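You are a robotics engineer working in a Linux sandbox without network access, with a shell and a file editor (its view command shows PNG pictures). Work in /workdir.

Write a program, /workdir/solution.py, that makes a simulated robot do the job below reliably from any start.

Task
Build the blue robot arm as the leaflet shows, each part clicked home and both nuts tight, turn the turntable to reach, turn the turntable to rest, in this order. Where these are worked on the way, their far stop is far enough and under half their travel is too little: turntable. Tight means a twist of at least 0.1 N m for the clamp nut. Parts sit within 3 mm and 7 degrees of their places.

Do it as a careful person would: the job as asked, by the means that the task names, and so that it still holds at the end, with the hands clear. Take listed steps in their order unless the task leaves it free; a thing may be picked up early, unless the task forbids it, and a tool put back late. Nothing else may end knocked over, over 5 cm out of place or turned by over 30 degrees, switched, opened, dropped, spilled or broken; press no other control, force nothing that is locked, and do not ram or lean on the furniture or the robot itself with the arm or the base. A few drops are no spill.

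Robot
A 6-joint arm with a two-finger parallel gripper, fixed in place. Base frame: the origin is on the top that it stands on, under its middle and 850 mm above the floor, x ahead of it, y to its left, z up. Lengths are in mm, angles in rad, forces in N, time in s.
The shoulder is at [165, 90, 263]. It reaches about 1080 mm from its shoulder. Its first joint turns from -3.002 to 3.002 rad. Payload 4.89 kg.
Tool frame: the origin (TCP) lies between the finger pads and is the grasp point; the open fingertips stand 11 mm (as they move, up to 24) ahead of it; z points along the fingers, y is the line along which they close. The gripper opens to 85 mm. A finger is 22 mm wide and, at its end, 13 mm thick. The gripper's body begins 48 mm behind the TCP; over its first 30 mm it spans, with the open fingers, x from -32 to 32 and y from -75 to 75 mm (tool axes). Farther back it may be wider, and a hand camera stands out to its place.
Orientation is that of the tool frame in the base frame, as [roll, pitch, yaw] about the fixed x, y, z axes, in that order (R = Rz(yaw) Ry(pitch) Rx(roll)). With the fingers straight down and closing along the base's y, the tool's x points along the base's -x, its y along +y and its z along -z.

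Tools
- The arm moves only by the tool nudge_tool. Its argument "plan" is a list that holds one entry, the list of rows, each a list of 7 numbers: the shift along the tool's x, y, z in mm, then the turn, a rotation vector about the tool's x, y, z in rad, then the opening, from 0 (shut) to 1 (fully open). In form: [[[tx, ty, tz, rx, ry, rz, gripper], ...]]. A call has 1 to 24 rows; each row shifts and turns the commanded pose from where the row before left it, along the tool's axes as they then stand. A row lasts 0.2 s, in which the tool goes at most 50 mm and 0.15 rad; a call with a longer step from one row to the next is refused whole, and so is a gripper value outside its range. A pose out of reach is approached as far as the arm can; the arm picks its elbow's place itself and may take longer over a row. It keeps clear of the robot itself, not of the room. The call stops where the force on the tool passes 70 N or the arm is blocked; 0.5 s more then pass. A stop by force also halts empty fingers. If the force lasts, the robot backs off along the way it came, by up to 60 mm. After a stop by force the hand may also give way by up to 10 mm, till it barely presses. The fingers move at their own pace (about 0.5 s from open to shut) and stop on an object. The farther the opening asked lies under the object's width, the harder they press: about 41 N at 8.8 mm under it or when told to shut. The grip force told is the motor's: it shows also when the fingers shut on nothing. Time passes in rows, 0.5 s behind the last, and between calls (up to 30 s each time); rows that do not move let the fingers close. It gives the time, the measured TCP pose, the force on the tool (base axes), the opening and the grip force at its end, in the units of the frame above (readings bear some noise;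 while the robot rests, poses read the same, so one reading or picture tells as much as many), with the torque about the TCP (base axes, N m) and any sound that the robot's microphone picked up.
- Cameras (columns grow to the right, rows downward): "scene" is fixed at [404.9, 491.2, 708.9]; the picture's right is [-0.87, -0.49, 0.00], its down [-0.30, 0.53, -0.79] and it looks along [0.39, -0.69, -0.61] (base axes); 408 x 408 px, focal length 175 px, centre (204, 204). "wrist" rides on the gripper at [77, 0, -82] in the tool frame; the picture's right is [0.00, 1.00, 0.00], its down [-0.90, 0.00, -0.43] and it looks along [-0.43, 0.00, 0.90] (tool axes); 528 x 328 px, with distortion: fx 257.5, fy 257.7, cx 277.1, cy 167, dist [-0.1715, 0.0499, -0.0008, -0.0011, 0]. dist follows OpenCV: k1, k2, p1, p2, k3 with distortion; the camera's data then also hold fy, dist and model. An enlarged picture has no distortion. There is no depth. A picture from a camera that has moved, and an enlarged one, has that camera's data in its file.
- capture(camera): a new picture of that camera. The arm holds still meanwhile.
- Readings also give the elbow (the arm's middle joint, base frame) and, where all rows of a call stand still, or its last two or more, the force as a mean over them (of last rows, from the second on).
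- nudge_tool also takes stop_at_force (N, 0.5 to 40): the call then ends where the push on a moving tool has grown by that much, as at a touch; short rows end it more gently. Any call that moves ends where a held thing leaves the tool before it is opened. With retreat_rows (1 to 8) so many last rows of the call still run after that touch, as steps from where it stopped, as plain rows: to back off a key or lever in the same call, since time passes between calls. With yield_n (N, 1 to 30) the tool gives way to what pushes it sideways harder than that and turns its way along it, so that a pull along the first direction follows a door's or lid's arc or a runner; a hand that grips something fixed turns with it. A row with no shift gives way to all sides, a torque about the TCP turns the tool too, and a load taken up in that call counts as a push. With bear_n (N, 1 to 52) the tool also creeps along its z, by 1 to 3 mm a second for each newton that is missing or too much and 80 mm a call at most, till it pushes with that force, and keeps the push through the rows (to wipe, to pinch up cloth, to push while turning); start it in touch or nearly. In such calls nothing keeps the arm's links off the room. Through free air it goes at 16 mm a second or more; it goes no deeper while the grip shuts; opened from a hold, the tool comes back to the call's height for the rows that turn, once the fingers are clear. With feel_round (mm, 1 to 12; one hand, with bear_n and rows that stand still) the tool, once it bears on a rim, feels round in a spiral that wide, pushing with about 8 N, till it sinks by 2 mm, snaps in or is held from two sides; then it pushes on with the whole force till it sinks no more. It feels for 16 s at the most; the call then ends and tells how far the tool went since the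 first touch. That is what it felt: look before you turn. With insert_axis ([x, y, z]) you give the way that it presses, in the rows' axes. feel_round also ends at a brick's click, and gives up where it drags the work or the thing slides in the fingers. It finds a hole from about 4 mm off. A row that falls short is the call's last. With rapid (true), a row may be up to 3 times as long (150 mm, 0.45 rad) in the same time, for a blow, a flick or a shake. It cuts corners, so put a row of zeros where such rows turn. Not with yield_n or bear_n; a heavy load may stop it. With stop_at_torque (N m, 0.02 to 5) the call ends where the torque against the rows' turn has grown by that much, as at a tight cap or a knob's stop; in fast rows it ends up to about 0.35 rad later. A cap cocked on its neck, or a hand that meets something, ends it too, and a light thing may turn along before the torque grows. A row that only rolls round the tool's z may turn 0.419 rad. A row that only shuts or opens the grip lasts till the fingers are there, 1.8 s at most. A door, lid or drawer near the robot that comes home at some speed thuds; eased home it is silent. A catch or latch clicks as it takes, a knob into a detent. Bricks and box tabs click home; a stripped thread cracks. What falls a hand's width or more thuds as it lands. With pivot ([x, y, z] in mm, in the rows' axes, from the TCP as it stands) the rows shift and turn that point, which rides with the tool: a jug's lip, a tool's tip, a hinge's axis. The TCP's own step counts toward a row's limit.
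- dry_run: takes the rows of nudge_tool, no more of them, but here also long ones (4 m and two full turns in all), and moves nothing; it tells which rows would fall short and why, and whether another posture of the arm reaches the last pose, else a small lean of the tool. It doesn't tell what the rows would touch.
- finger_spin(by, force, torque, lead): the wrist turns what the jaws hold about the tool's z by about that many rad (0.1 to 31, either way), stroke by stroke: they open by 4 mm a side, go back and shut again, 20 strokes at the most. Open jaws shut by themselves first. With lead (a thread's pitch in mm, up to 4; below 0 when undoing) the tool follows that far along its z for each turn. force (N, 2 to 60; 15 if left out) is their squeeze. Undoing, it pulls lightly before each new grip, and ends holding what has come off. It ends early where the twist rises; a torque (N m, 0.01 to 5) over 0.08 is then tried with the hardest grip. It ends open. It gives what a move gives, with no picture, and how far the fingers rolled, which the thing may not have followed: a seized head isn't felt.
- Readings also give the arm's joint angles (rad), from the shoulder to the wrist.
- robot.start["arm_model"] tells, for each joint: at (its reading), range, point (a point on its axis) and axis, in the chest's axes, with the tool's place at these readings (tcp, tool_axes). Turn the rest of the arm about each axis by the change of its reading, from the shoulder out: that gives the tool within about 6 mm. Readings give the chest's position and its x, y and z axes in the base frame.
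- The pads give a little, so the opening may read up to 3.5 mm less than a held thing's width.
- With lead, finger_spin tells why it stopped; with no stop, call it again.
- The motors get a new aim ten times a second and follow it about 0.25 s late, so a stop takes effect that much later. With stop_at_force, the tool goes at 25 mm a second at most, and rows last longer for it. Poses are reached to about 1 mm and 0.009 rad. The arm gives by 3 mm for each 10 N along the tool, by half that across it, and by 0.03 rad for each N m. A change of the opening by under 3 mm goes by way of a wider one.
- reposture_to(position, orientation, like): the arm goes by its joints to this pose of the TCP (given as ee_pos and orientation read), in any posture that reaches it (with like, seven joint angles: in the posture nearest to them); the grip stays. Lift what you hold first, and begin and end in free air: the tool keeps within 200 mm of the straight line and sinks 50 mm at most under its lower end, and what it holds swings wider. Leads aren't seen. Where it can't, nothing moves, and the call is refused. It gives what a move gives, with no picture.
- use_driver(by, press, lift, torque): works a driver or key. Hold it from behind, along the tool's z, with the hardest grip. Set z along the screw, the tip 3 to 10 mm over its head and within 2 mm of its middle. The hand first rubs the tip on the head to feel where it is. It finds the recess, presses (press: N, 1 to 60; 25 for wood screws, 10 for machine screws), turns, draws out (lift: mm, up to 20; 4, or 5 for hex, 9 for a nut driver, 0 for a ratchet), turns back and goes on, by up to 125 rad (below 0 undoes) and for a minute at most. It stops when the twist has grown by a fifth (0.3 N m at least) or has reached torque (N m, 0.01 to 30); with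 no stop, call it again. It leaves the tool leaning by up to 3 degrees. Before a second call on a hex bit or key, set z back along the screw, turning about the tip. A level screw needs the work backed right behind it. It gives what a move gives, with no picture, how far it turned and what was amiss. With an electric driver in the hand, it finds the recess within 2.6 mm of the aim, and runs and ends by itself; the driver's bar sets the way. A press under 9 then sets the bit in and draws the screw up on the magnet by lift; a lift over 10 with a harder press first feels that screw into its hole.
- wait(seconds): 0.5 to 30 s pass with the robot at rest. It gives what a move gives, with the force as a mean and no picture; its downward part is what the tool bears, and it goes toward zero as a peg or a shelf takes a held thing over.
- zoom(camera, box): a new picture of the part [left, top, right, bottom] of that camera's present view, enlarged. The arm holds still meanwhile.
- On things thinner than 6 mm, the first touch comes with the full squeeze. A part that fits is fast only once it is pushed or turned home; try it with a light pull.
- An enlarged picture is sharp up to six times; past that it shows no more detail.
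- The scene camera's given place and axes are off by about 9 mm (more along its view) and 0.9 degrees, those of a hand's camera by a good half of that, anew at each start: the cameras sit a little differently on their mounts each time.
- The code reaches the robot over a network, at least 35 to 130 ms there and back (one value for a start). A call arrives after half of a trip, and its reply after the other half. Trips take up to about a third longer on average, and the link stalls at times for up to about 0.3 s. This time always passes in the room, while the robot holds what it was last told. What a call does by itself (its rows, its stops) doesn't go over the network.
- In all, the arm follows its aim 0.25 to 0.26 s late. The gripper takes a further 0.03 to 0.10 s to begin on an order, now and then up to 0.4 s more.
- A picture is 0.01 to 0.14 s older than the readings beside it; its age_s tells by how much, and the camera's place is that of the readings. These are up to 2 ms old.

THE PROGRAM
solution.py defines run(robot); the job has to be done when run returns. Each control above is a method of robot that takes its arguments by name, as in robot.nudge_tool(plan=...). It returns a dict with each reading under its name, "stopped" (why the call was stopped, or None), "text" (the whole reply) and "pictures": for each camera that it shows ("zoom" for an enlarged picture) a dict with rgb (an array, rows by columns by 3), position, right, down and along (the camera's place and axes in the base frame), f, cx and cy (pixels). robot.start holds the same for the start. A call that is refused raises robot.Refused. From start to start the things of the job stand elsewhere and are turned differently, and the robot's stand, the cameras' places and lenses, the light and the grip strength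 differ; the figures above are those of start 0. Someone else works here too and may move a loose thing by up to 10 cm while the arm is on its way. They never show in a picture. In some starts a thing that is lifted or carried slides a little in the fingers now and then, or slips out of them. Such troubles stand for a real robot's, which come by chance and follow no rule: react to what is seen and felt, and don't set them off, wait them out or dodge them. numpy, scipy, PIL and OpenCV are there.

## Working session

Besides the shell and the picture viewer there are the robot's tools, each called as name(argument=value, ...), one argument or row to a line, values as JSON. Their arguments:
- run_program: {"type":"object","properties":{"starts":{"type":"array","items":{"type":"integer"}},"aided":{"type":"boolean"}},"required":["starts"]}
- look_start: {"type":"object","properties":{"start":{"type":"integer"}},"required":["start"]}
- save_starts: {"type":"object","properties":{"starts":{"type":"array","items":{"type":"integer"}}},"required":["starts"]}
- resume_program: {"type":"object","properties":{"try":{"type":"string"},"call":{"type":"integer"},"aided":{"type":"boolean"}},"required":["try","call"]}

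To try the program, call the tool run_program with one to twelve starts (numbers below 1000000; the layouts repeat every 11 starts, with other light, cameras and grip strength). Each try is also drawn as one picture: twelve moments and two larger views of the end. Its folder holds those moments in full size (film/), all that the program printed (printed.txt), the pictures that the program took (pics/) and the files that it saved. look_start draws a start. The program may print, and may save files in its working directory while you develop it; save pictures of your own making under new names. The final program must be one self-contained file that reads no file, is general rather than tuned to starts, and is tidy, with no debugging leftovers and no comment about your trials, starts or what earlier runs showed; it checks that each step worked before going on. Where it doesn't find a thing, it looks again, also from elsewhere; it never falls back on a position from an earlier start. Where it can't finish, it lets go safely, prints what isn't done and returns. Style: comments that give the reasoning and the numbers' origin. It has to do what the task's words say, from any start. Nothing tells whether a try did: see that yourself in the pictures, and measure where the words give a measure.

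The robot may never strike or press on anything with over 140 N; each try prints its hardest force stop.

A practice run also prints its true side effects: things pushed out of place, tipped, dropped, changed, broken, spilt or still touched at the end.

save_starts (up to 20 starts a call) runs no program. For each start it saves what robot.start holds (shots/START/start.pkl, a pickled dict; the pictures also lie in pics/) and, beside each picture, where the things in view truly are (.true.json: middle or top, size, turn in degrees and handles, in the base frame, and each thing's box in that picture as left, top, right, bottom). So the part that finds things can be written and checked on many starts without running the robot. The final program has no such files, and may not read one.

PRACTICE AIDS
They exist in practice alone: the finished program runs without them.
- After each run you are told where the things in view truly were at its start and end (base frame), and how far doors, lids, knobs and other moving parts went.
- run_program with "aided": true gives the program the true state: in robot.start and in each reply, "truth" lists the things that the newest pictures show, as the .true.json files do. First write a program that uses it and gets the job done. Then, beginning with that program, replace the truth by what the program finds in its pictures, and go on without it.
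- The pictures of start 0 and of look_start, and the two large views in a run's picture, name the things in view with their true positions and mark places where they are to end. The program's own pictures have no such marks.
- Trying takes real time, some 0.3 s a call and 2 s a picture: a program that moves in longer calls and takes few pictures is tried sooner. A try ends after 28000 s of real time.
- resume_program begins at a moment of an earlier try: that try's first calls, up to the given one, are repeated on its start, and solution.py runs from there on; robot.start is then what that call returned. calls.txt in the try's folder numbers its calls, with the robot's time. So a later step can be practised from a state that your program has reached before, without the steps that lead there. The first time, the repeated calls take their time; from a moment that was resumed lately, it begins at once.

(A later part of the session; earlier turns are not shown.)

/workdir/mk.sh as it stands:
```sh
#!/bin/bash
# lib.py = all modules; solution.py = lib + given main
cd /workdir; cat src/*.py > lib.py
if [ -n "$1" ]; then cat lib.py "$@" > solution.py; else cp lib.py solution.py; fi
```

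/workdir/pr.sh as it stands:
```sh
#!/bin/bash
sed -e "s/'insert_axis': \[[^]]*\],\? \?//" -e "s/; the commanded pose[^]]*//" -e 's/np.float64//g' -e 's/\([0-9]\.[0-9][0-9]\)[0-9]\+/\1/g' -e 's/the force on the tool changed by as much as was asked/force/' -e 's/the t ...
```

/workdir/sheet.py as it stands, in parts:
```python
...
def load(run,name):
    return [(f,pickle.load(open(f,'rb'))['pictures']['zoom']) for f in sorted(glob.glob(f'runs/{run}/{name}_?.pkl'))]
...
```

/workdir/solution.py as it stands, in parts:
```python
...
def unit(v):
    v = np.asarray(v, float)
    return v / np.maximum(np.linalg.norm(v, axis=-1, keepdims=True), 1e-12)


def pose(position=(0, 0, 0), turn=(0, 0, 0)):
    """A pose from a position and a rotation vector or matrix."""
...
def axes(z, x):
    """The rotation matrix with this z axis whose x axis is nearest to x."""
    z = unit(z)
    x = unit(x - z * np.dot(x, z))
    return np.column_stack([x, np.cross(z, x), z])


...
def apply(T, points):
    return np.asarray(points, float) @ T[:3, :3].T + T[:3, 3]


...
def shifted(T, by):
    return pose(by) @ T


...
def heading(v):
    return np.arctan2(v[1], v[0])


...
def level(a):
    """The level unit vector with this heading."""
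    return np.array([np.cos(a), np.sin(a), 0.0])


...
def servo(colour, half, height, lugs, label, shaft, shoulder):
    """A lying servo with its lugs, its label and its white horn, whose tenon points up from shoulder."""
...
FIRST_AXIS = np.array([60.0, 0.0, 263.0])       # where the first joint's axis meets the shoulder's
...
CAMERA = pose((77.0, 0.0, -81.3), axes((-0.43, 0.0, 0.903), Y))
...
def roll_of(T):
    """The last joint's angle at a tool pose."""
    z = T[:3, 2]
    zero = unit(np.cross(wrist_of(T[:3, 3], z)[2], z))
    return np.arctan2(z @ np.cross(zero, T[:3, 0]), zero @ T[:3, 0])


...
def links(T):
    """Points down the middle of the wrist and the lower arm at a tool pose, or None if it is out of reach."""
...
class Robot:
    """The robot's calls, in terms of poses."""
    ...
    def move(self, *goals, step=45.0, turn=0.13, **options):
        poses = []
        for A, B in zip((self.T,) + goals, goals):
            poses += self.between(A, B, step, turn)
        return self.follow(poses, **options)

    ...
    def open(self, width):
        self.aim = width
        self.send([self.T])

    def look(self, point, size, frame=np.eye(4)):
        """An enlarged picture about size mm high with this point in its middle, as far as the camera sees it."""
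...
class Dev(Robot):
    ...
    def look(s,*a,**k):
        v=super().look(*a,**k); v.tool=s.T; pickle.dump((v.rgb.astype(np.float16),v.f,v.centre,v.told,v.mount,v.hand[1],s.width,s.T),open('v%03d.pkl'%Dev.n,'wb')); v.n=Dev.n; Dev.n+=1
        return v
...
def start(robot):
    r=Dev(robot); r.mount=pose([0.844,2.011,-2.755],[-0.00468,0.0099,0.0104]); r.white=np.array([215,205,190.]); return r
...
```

```bash
cd /workdir && ./pr.sh 013 | sed -n 1,110p | cut -c1-230
```

```text
 7.9 nudge_ {} [869.1 201.6 93.3] F [1.3 0.6 0.2] M [0. 0.69 0.02] w 48.3 41.0 ['mean force: [-0.97, 0.51, 0.48]'] rt1.3
dict_keys(['stopped', 'text', 'time', 'ee_pos', 'orientation', 'wrist_force', 'mean force', 'ft_torque', 'width', 'grasp_force', 'joint angles', 'elbow', "joints allow a turn about the tool's z of", 'chest position', 'chest axes',
 9.2 nudge_ {} [869. 201.5 93.1] F [ 5.1 2. -0.1] M [ 0.08 -0.44 0.04] w 48.3 40.9 ['mean force: [3.91, 1.96, 0.25]'] rt1.1
 10.4 nudge_ {} [868.2 201.1 93. ] F [7.7 2. 1. ] M [0.01 0.33 0.05] w 47.7 40.8 ['mean force: [10.77, 2.51, 0.55]'] rt1.2
 11.6 nudge_ {} [866.8 200.8 93.2] F [12. 2. -0.6] M [-0.05 0.51 0.02] w 48.2 40.8 ['mean force: [10.96, 2.7, 0.2]'] rt1.7
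 12.9 nudge_ {} [865.6 200.5 93.1] F [11.4 1. -0.8] M [ 0.08 -0.57 -0.01] w 48.2 40.8 ['mean force: [10.63, 0.98, 0.97]'] rt1.3
 14.1 nudge_ {} [865.4 200.5 93.2] F [ 3.9 -0.2 2.7] M [-0.05 0.32 -0.01] w 48.2 41.8 ['mean force: [3.99, 0.16, 1.95]'] rt1.2
 15.3 nudge_ {} [865.6 200.5 93. ] F [-4.6 -0.9 5.1] M [-0.08 0.51 -0.03] w 48.2 41.1 ['mean force: [-2.26, -1.35, 3.18]'] rt1.2
 16.6 nudge_ {} [865.7 200.5 92.8] F [-11.5 -3.3 5.7] M [-0.03 0.7 0.01] w 48.2 41.1 ['mean force: [-10.86, -2.72, 3.31]'] rt1.2
 17.8 nudge_ {} [865.9 200.5 92.6] F [-16. -1.7 3.5] M [ 0.12 -0.28 0.04] w 48.2 40.4 ['mean force: [-15.23, -2.04, 3.98]'] rt1.8
 19.1 nudge_ {} [867.3 201. 92.5] F [-12.9 0. 0.7] M [ 0.17 -0.23 -0.09] w 48.2 41.3 ['mean force: [-14.06, 0.17, 3.07]'] rt1.4
 20.3 nudge_ {} [867.7 201.1 92.5] F [-12. 3.2 0.2] M [ 0.16 -0.29 -0.08] w 48.2 40.8 ['mean force: [-13.08, 1.84, 3.47]'] rt1.3
 21.5 nudge_ {} [868.3 201. 92.6] F [-11.5 2.1 0.2] M [ 0.15 -0.24 -0.1 ] w 48.2 41.3 ['mean force: [-13.23, 2.05, 2.99]'] rt1.3
 22.8 nudge_ {} [868. 200.8 92.6] F [-12.1 -0.1 0.6] M [ 0.06 -0.28 0.1 ] w 48.2 40.7 ['mean force: [-12.68, -0.84, 3.2]'] rt1.3
 24.0 nudge_ {} [867.4 200.9 92.1] F [-12.2 -1.3 6. ] M [-0.06 0.81 0.2 ] w 48.2 40.7 ['mean force: [-13.67, -0.93, 5.12]'] rt1.6
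 25.2 nudge_ {} [866.9 200.8 92.1] F [-13.6 -1.1 5.1] M [-0.16 -0.32 0.18] w 48.2 41.1 ['mean force: [-13.28, -0.79, 4.9]'] rt1.2
 26.6 nudge_ {} [867. 200.5 92.5] F [-13.4 -1.6 0.2] M [-0.04 -0.38 0. ] w 48.2 40.5 ['mean force: [-10.73, -0.52, -0.37]'] rt1.4
 27.8 nudge_ {} [866.9 200.5 92.6] F [-8.7 0.1 -2.6] M [0.05 0.69 0.09] w 48.2 40.5 ['mean force: [-9.87, -0.18, -3.34]'] rt1.1
 29.0 nudge_ {} [867.2 200.5 93. ] F [-9.3 0.1 -3.8] M [-0.07 0.53 0.03] w 48.2 40.9 ['mean force: [-8.17, 0.24, -6.76]'] rt1.3
 30.2 nudge_ {} [867.7 200.6 93.4] F [-4.3 -1. -9.7] M [-0.15 0.5 0.12] w 48.2 41.1 ['mean force: [-6.35, -0.47, -9.54]'] rt1.8
 31.1 nudge_ {} [868.9 201.1 93.4] F [-7.1 -2.5 -8.5] M [-0.2 0.02 0.04] w 48.2 40.8 [] rt0.9
 33.0 nudge_ {} [869.1 201.1 93.4] F [-0.5 -0.5 0.2] M [-0.02 -0.03 0.05] w 55.4 0.1 ['mean force: [-0.34, -0.26, -0.09]'] rt1.4
 34.0 nudge_ {} [871.3 202.6 160.1] F [-1. 1.5 0.3] M [0. 0. 0.02] w 55.4 0.1 [] rt0.6
turntable [868.43 204.68 -0. ] [-0. 0. 0.03] 0.71
claw servo seen [706.84 112.43 0.03] [ 0.17 -0.2 -155.86] 0.78
at grip ((1.16), (0.00)) None
 41.6 nudge_ {} [706.2 112.7 35.4] F [-0.9 -0.3 0.6] M [ 0.01 -0.01 0.01] w 31.9 40.5 ['mean force: [0.04, 0.12, 0.74]'] rt1.7
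gripped 31.9 40.5 [-0.9 -0.3 0.6]
in hand 0.71 moved [-0.35 0.07 -0.07] [ 0.28 0.18 -0.48] w 31.9
 51.2 nudge_ {'stop_at_force': 4} [879.9 -20.5 43.5] F [ 0.9 0.9 -0.1] M [ 0.03 0. -0.01] w 31.9 40.5 ["stopped in row 1: force] rt1.2
 52.2 nudge_ {} [879.8 -20.3 42.5] F [-1.5 -0.8 -0.2] M [0.03 0. 0.01] w 44.8 0.1 ['mean force: [-0.18, -0.21, 0.03]'] rt0.8
shoulder servo seen [606.88 96.67 6.75] [ 10.74 -8.55 -143.81] 0.61
at grip ((1.17), (0.00)) None
 62.5 nudge_ {} [595.6 97.7 43.2] F [ 0.2 0.6 -0.1] M [ 0.01 -0.02 0. ] w 38.1 41.2 ['mean force: [-0.08, -0.18, 0.18]'] rt1.3
gripped 38.1 41.2 [ 0.2 0.6 -0.1]
in hand 0.56 moved [ 0.39 -1.06 0.36] [-0.66 0.93 0.83] w 38.1
in hand 0.55 moved [ 0.97 -0.45 1.1 ] [ 0.83 -2.51 -0.54] w 38.1
 rel [ 0.74 -0.58 12.54] [ 0.07 -0.14 0.3 ]
 71.4 nudge_ {'stop_at_force': 4} [884.3 213.1 112.9] F [-0.9 0. -0.3] M [ 0.01 0.04 -0.02] w 38.1 40.4 ["stopped in row 3: force] rt1.1
 rel [ 0.31 -0.48 7.75] [ 0.07 -0.08 0.3 ]
 74.0 nudge_ {'bear_n': 10, 'feel_round': 2} [883.9 213. 104.6] F [0.6 0.7 0.3] M [ 0.04 -0.02 0.03] w 38.1 40.5 ['mean force: [-3.15, -0.44, 3.87]', 'went: [-0.6, 0.0, -0.6]', 'heard: snap', 'stopped in row 3: it sank and bears a
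 rel [-0.24 -0.72 -0.48] [-0.22 0.15 0.13]
 75.1 nudge_ {} [883.9 213. 104.6] F [-0.4 -0.4 0.2] M [ 0.02 0.01 -0.01] w 46.1 0.0 ['mean force: [-0.44, -0.09, -0.24]'] rt0.8
 76.3 nudge_ {} [884.8 213.4 129.8] F [ 0.2 -0.4 0.3] M [-0.01 0.02 0.03] w 46.1 0.1 [] rt1.1
seated 0.55 [-0.13 -0.47 0.78] [-0.27 -0.52 0.45]
upper arm seen [452.36 28.63 11.74] [ 89.94 -0.24 152.99] 0.67
at grip ((1.09), (0.00)) None
 85.8 nudge_ {} [510. 117.8 26.7] F [ 0.2 -0.7 -0.4] M [-0.01 0.01 0.01] w 40.1 41.0 ['mean force: [-0.13, 0.36, 0.29]'] rt2.1
gripped 40.1 41.0 [ 0.2 -0.7 -0.4]
in hand 0.86 moved [ 1.03 0.04 -0.15] [-0.21 0.75 -1.01] w 40.1
in hand 0.77 moved [ 0.33 -0.6 0.07] [-0.05 -0.24 -0.32] w 40.1
 rel [ 0.15 0.37 19.99] [-0.14 0.11 0.04]
 97.7 nudge_ {'stop_at_force': 4} [847.9 199.6 196.9] F [-0.4 -0.9 0.1] M [-0.01 0.01 0. ] w 40.1 40.4 [] rt2.0
 rel [ 0.15 -0.03 0.29] [-0.14 0.11 0.04]
 99.3 nudge_ {'bear_n': 10, 'feel_round': 2} [847.2 199.8 195.9] F [0. 0. 1.1] M [0. 0. 0.01] w 40.1 40.3 ['mean force: [-2.59, -0.69, 6.79]', 'went: [-0.6, 0.2, -0.8]', 'heard: snap', 'stopped in row 3: it sank and bears again, o
 rel [-0.24 -0.25 -0.62] [-0.37 -0.04 0.14]
 100.4 nudge_ {} [847.2 199.9 195.8] F [-0.1 0.1 -0.3] M [-0.04 -0.01 0.02] w 47.8 0.1 ['mean force: [-0.24, -0.08, 0.02]'] rt1.2
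 101.6 nudge_ {} [847.7 216.8 211.7] F [ 0.1 -0.8 -0.2] M [ 0. -0.02 -0.02] w 47.8 0.0 [] rt0.7
seated 0.70 [ 0.08 -0.57 -0.05] [-0.65 -0.13 0.2 ]
 104.0 nudge_ {} [844. 238.4 310.5] F [-0.2 -0.4 0.3] M [ 0.02 -0.02 0.01] w 44.1 0.1 ['out of reach, approached as far as the arm can: row 2 (row 2: joint 3 at its end (1 is at the shoulder); short by 12.0 mm and 0.0 rad)'] rt0.7
elbow servo seen [601.31 -4.64 7.81] [-0.31 0.24 -5.11] 0.55
 108.6 nudge_ {'stop_at_force': 8} [603.3 2.5 45.9] F [ 0.2 -0.8 4.5] M [-0.05 -0.05 0.01] w 40.3 0.3 ["stopped in row 1: force] rt1.5
at grip ((5.61), (0.00)) stopped in row 1: force
 110.0 nudge_ {} [603.2 3.2 48.8] F [-2.1 1. 9.3] M [ 0.05 -0.01 0.01] w 0.1 30.7 ['mean force: [-1.45, -0.14, 8.53]'] rt1.4
gripped 0.1 30.7 [-2.1 1. 9.3]
 111.1 nudge_ {} [603.1 3.3 60.3] F [-0.7 0.2 -0.2] M [-0.01 -0.02 -0.04] w 0.1 32.7 ['stopped in row 2: the held thing left the tool] rt1.0
in hand 0.17 moved [-0.03 -3.22 -0.27] [-0.33 -1.25 -1.39] w 0.1
in hand 0.03 moved [-0.6 0.83 0.19] [-0.58 0.69 -0.11] w 0.1
 rel [-0.17 -1.07 9.62] [0.29 0.11 0.09]
 117.8 nudge_ {'stop_at_force': 4} [851.6 204.6 230.5] F [0.4 0.4 0.8] M [ 0. 0. -0.01] w 0.1 32.9 [] rt0.8
 rel [ 0.52 -1.98 -1.79] [ 0.28 -0. 0.09]
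 135.5 nudge_ {'bear_n': 10, 'feel_round': 2} [850.9 201.1 214.9] F [-3. -0.9 9.7] M [-0.13 -0.01 -0.02] w 0.1 33.1 ['mean force: [-1.84, -0.19, 7.5]', 'went: [-1.0, -3.9, -7.6]'] rt14.3
 rel [ -0.13 -5.76 -17.34] [-0.12 -0.11 -0.03]
 152.3 nudge_ {'bear_n': 20, 'feel_round': 2} [852.2 199.4 215.1] F [-1.7 4.7 7.6] M [ 0.08 -0.05 0.05] w 0.1 32.9 ['mean force: [-1.67, 3.88, 8.06]', 'went: [1.2, -1.6, 0.1]'] rt12.9
 rel [ 1.2 -7.26 -17.18] [ 0.17 -0.11 0.14]
 169.1 nudge_ {'bear_n': 30, 'feel_round': 2} [851.3 200.7 215.1] F [-2.9 2.5 8.1] M [-0.04 0.04 0.01] w 0.1 33.3 ['mean force: [-2.49, 1.22, 8.03]', 'went: [-1.0, 1.4, 0.0]'] rt11.9
 rel [ 0.49 -6.18 -17.15] [0.06 0. 2.09]
 170.6 nudge_ {} [850.8 200.6 215.5] F [-1. 0. 0.9] M [-0.02 0.03 -0.03] w 7.8 0.0 ['mean force: [-2.51, -0.12, 1.72]'] rt1.4
 171.8 nudge_ {} [852. 199.7 236.9] F [0. 0.1 0.2] M [ 0.01 -0.03 -0.02] w 7.8 0.0 [] rt0.7
seated 0.05 [-0.45 -0.49 0.52] [ 0.54 -1.88 -1.62]
servo clip seen [468.45 -47.58 4.28] [ 1.16 -9.79 8.71] 0.83
at grip ((0.71), (0.00)) None
 181.4 nudge_ {} [463. -48.8 38.6] F [-0.6 -0.5 0.6] M [-0.02 0.03 0.01] w 48.4 40.6 ['mean force: [0.13, -0.02, 0.23]'] rt1.1
gripped 48.4 40.6 [-0.6 -0.5 0.6]
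in hand 0.73 moved [-0.55 -0.41 0.94] [-0.69 0.51 -0.25] w 48.4
in hand 0.75 moved [ 0.35 0.13 -1.38] [-0.6 -1.38 -0.17] w 48.4
 rel [-0.4 0.9 23.98] [-0.16 -0.06 -0.02]
 191.3 nudge_ {'stop_at_force': 4} [847.6 207.4 220.9] F [ 1.6 -0.1 -1. ] M [ 0.07 -0.15 0.03] w 48.4 41.2 ['heard: snap', "stopped in row 9: force] rt2.6
 rel [-0.26 0.16 0.47] [-0.05 -0.29 -0.02]
 192.3 nudge_ {} [846.2 207.8 220.9] F [ 0.3 -0.1 -0.6] M [-0.02 0.01 -0.01] w 56.2 0.1 ['mean force: [0.33, -0.09, -0.08]'] rt0.7
 193.6 nudge_ {} [847.8 207.2 245.9] F [-0.2 -0.7 0.4] M [-0.01 -0.04 0.02] w 56.2 0.1 [] rt0.7
seated 0.74 [-0.06 -0.25 -0.04] [ 1.09 -0.25 -0.47]
forearm seen [ 611.22 -100.03 -0.53] [ 0.23 0.25 179.55] 0.76
at grip ((0.60), (0.00)) None
 203.2 nudge_ {} [ 611. -100.5 34.1] F [-0.5 0. -0.3] M [ 0.01 -0.01 0.01] w 14.0 41.0 ['mean force: [0.1, 0.16, 0.23]'] rt0.9
gripped 14.0 41.0 [-0.5 0. -0.3]
in hand 0.75 moved [0.47 0.21 0.65] [ 0.47 -1.44 -0.37] w 14.0
in hand 0.57 moved [ 0.19 -0.19 0.03] [-0.35 1.3 0.23] w 14.0
 rel [-0.11 -0.12 20.12] [-0.19 0.11 0.49]
 216.2 nudge_ {'stop_at_force': 4} [841. 175.3 241.5] F [ 0.3 -0.5 0.1] M [ 0.03 -0.03 0.01] w 14.0 40.4 [] rt2.1
 rel [ 1.19 0.28 -2.38] [-0.19 0.11 0.49]
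 234.2 nudge_ {'bear_n': 10, 'feel_round': 2} [833.9 172.7 222.2] F [-0.7 2.7 8.6] M [0.17 0.09 0.01] w 14.0 40.7 ['mean force: [-0.38, -0.76, 7.22]', 'went: [-7.2, -2.6, -3.0]'] rt22.0
 rel [ -6.24 -1.65 -21.67] [0.91 0.62 0.89]
 251.0 nudge_ {'bear_n': 20, 'feel_round': 2} [832.8 172.2 222.1] F [0.7 3.6 7.7] M [0.21 0.02 0.01] w 14.0 40.4 ['mean force: [-0.56, -0.62, 7.88]', 'went: [-1.2, -0.4, 0.0]'] rt21.6
 rel [ -7.37 -2.17 -21.77] [ 0.8 0.68 -1.41]
 267.9 nudge_ {'bear_n': 30, 'feel_round': 2} [832.6 171.5 222.1] F [3.7 3.5 7.6] M [ 0.2 -0.08 -0.05] w 14.0 41.0 ['mean force: [-0.06, -0.01, 7.83]', 'went: [-0.1, -0.6, 0.0]'] rt20.1
 rel [ -7.29 -2.97 -21.78] [ 0.68 0.22 -0.32]
 269.7 nudge_ {} [832.7 171.5 222.8] F [ 0.7 0.1 -0.1] M [ 0.02 -0.01 0. ] w 22.3 0.1 ['mean force: [0.08, -0.2, 0.7]', 'heard: thud, thud'] rt2.2
 271.0 nudge_ {} [831.2 170.2 243.3] F [0.3 0. 0.2] M [0.01 0.01 0.03] w 22.3 0.0 [] rt0.9
seated 0.01 [0.35 0.01 1.97] [ 1.07 -1.9 -0.91]
```

```bash
cd /workdir
cat > xc.py <<'E'
import pickle
def stance(target,direction,distance,side,aside=0.26):
    toward=heading(FIRST_AXIS-target)
    R=axes(-np.asarray(direction),level(toward+side))@pose(turn=Y*aside)[:3,:3]
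    return pose(target+distance*unit(direction)-R@CAMERA[:3,3],R)
def leaning(target,distance,side,lean=0,across=0):
    toward=heading(FIRST_AXIS-target)
    for l in np.arange(lean,1.2,.05):
        T=stance(target,unit(Z+np.tan(l)*level(toward)+np.tan(across)*level(toward+np.pi/2)),distance,side)
        if links(T) is not None: return T
def run(robot):
    r=Robot(robot); r.white=np.ones(3); out=[]
    def shot(kind,p,size):
        v=r.look(p,size); out.append(dict(kind=kind,rgb=v.rgb.astype(np.uint8),f=v.f,centre=v.centre,told=v.told,T=r.T,width=r.width,point=p))
    def go(T):
        r.move(T)
        if r.stopped or 'out of reach' in r.reply['text']: print('TROUBLE',r.reply['text'])
    truth={}
    for t in robot.start['truth']: truth[t['name']]=t
    piv=np.array(truth['turntable']['pivot'],float); piv[2]=0; B=pose(piv,Z*np.radians(truth['robot arm base']['yaw']))
    p=np.array([780.,0,0]); r.move(shifted(r.T,Z*max(0,380-r.T[2,3]))); go(leaning(p,640,0,.45)); shot('over',p,2000); shot('find',piv+Z*65,260)
    p=piv+Z*60
    for side,lean,across,d in[(0,.6,0,260),(-1.2,.1,-.4,230),(-2.2,0,-.3,260),(0,0,0,300),(1.2,.1,.4,230),(2.2,0,.3,260)]:
        T=leaning(p,d,side,lean,across); print(side,T[:3,3].round(),T[:3,2].round(2)); go(T); shot('cal',p,150)
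    for x in(170,0,-170,-340,-510):
        p=apply(B,(x,-200,0)); T=leaning(p,400,0); print(T[:3,3].round(),T[:3,2].round(2)); go(T); shot('survey',p,230)
    for x in(-430,-250,-70,110):
        p=apply(B,(x,-200,0)); T=leaning(p,400,0,0,.35); go(T); shot('survey2',p,230)
    pickle.dump(out,open('data.pkl','wb'))
E
./mk.sh xc.py; python3 - <<'E'
exec(open('/workdir/solution.py').read())
for piv in([868,205,0],[943,209,0],[760,-469,0]):
    p=np.array(piv,float)+Z*60
    for side,lean,across,d in[(0,.6,0,260),(-1.2,.1,-.4,230),(-2.2,0,-.3,260),(0,0,0,300),(1.2,.1,.4,230),(2.2,0,.3,260)]:
        T=leaning(p,d,side,lean,across); print(side,T[:3,3].round(),T[:3,2].round(2),apply(T,CAMERA[:3,3]).round(),round(roll_of(T),2))
print(leaning(np.array([780.,0,0]),640,0,.45))
E
python3 - <<'E'
import json,glob
for s in range(11):
    n=set()
    for f in glob.glob('/workdir/shots/%d/pics/*.true.json'%s):
        for t in json.load(open(f))['things']: n.add(t['name'])
    print(s,len(n),'turntable' in n,'robot arm base' in n,[a for a in n if a not in('robot arm base','clamp bar','control board','battery pack','shoulder servo','clamp nut','upper arm','elbow servo','servo clip','forearm','claw plate','claw servo','claw finger','turntable')])
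E
```

```text
0 [822. 193. 224.] [ 0.32  0.08 -0.94] [726. 169. 275.] -0.18
-1.2 [873. 212. 202.] [ 0.04 -0.15 -0.99] [826. 286. 271.] 1.09
-2.2 [835. 204. 227.] [ 0.17 -0.05 -0.98] [849. 279. 308.] 2.05
0 [880. 208. 268.] [-0.06 -0.01 -1.  ] [810. 190. 354.] -0.16
1.2 [876. 201. 202.] [-0.04  0.15 -0.99] [869. 113. 271.] -1.41
2.2 [838. 190. 227.] [ 0.13  0.13 -0.98] [887. 131. 308.] -2.4
0 [897. 198. 224.] [ 0.32  0.08 -0.94] [800. 175. 275.] -0.16
-1.2 [942. 214. 202.] [ 0.08 -0.14 -0.99] [892. 288. 270.] 1.09
-2.2 [910. 208. 227.] [ 0.17 -0.05 -0.98] [925. 284. 308.] 2.07
0 [925. 205. 268.] [ 0.09  0.02 -1.  ] [843. 185. 342.] -0.15
1.2 [944. 204. 202.] [ 0.01  0.16 -0.99] [933. 115. 270.] -1.4
2.2 [913. 195. 227.] [ 0.13  0.12 -0.98] [961. 134. 308.] -2.39
0 [ 721. -443.  224.] [ 0.28 -0.19 -0.94] [ 638. -387.  275.] -0.18
-1.2 [ 769. -468.  202.] [-0.09 -0.13 -0.99] [ 792. -383.  271.] 1.09
-2.2 [ 737. -445.  227.] [ 0.08 -0.16 -0.98] [ 803. -405.  308.] 2.06
0 [ 770. -476.  268.] [-0.05  0.03 -1.  ] [ 710. -436.  354.] -0.15
1.2 [ 763. -478.  202.] [ 0.09  0.13 -0.99] [ 693. -531.  271.] -1.41
2.2 [ 729. -457.  227.] [ 0.18 -0.01 -0.98] [ 717. -533.  308.] -2.4
[[-9.82004235e-01  1.22464680e-16  1.88858895e-01  5.92590612e+02]
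 [ 1.20260834e-16  1.00000000e+00 -2.31285441e-17  2.29510307e-14]
 [-1.88858895e-01  0.00000000e+00 -9.82004235e-01  5.10991336e+02]
 [ 0.00000000e+00  0.00000000e+00  0.00000000e+00  1.00000000e+00]]
0 14 True True []
1 15 True True ['plywood parts board']
2 14 True True []
3 14 True True []
4 14 True True []
5 14 True True []
6 14 True True []
7 15 True True ['plywood parts board']
8 14 True True []
9 14 True True []
10 15 True True ['relay']
```

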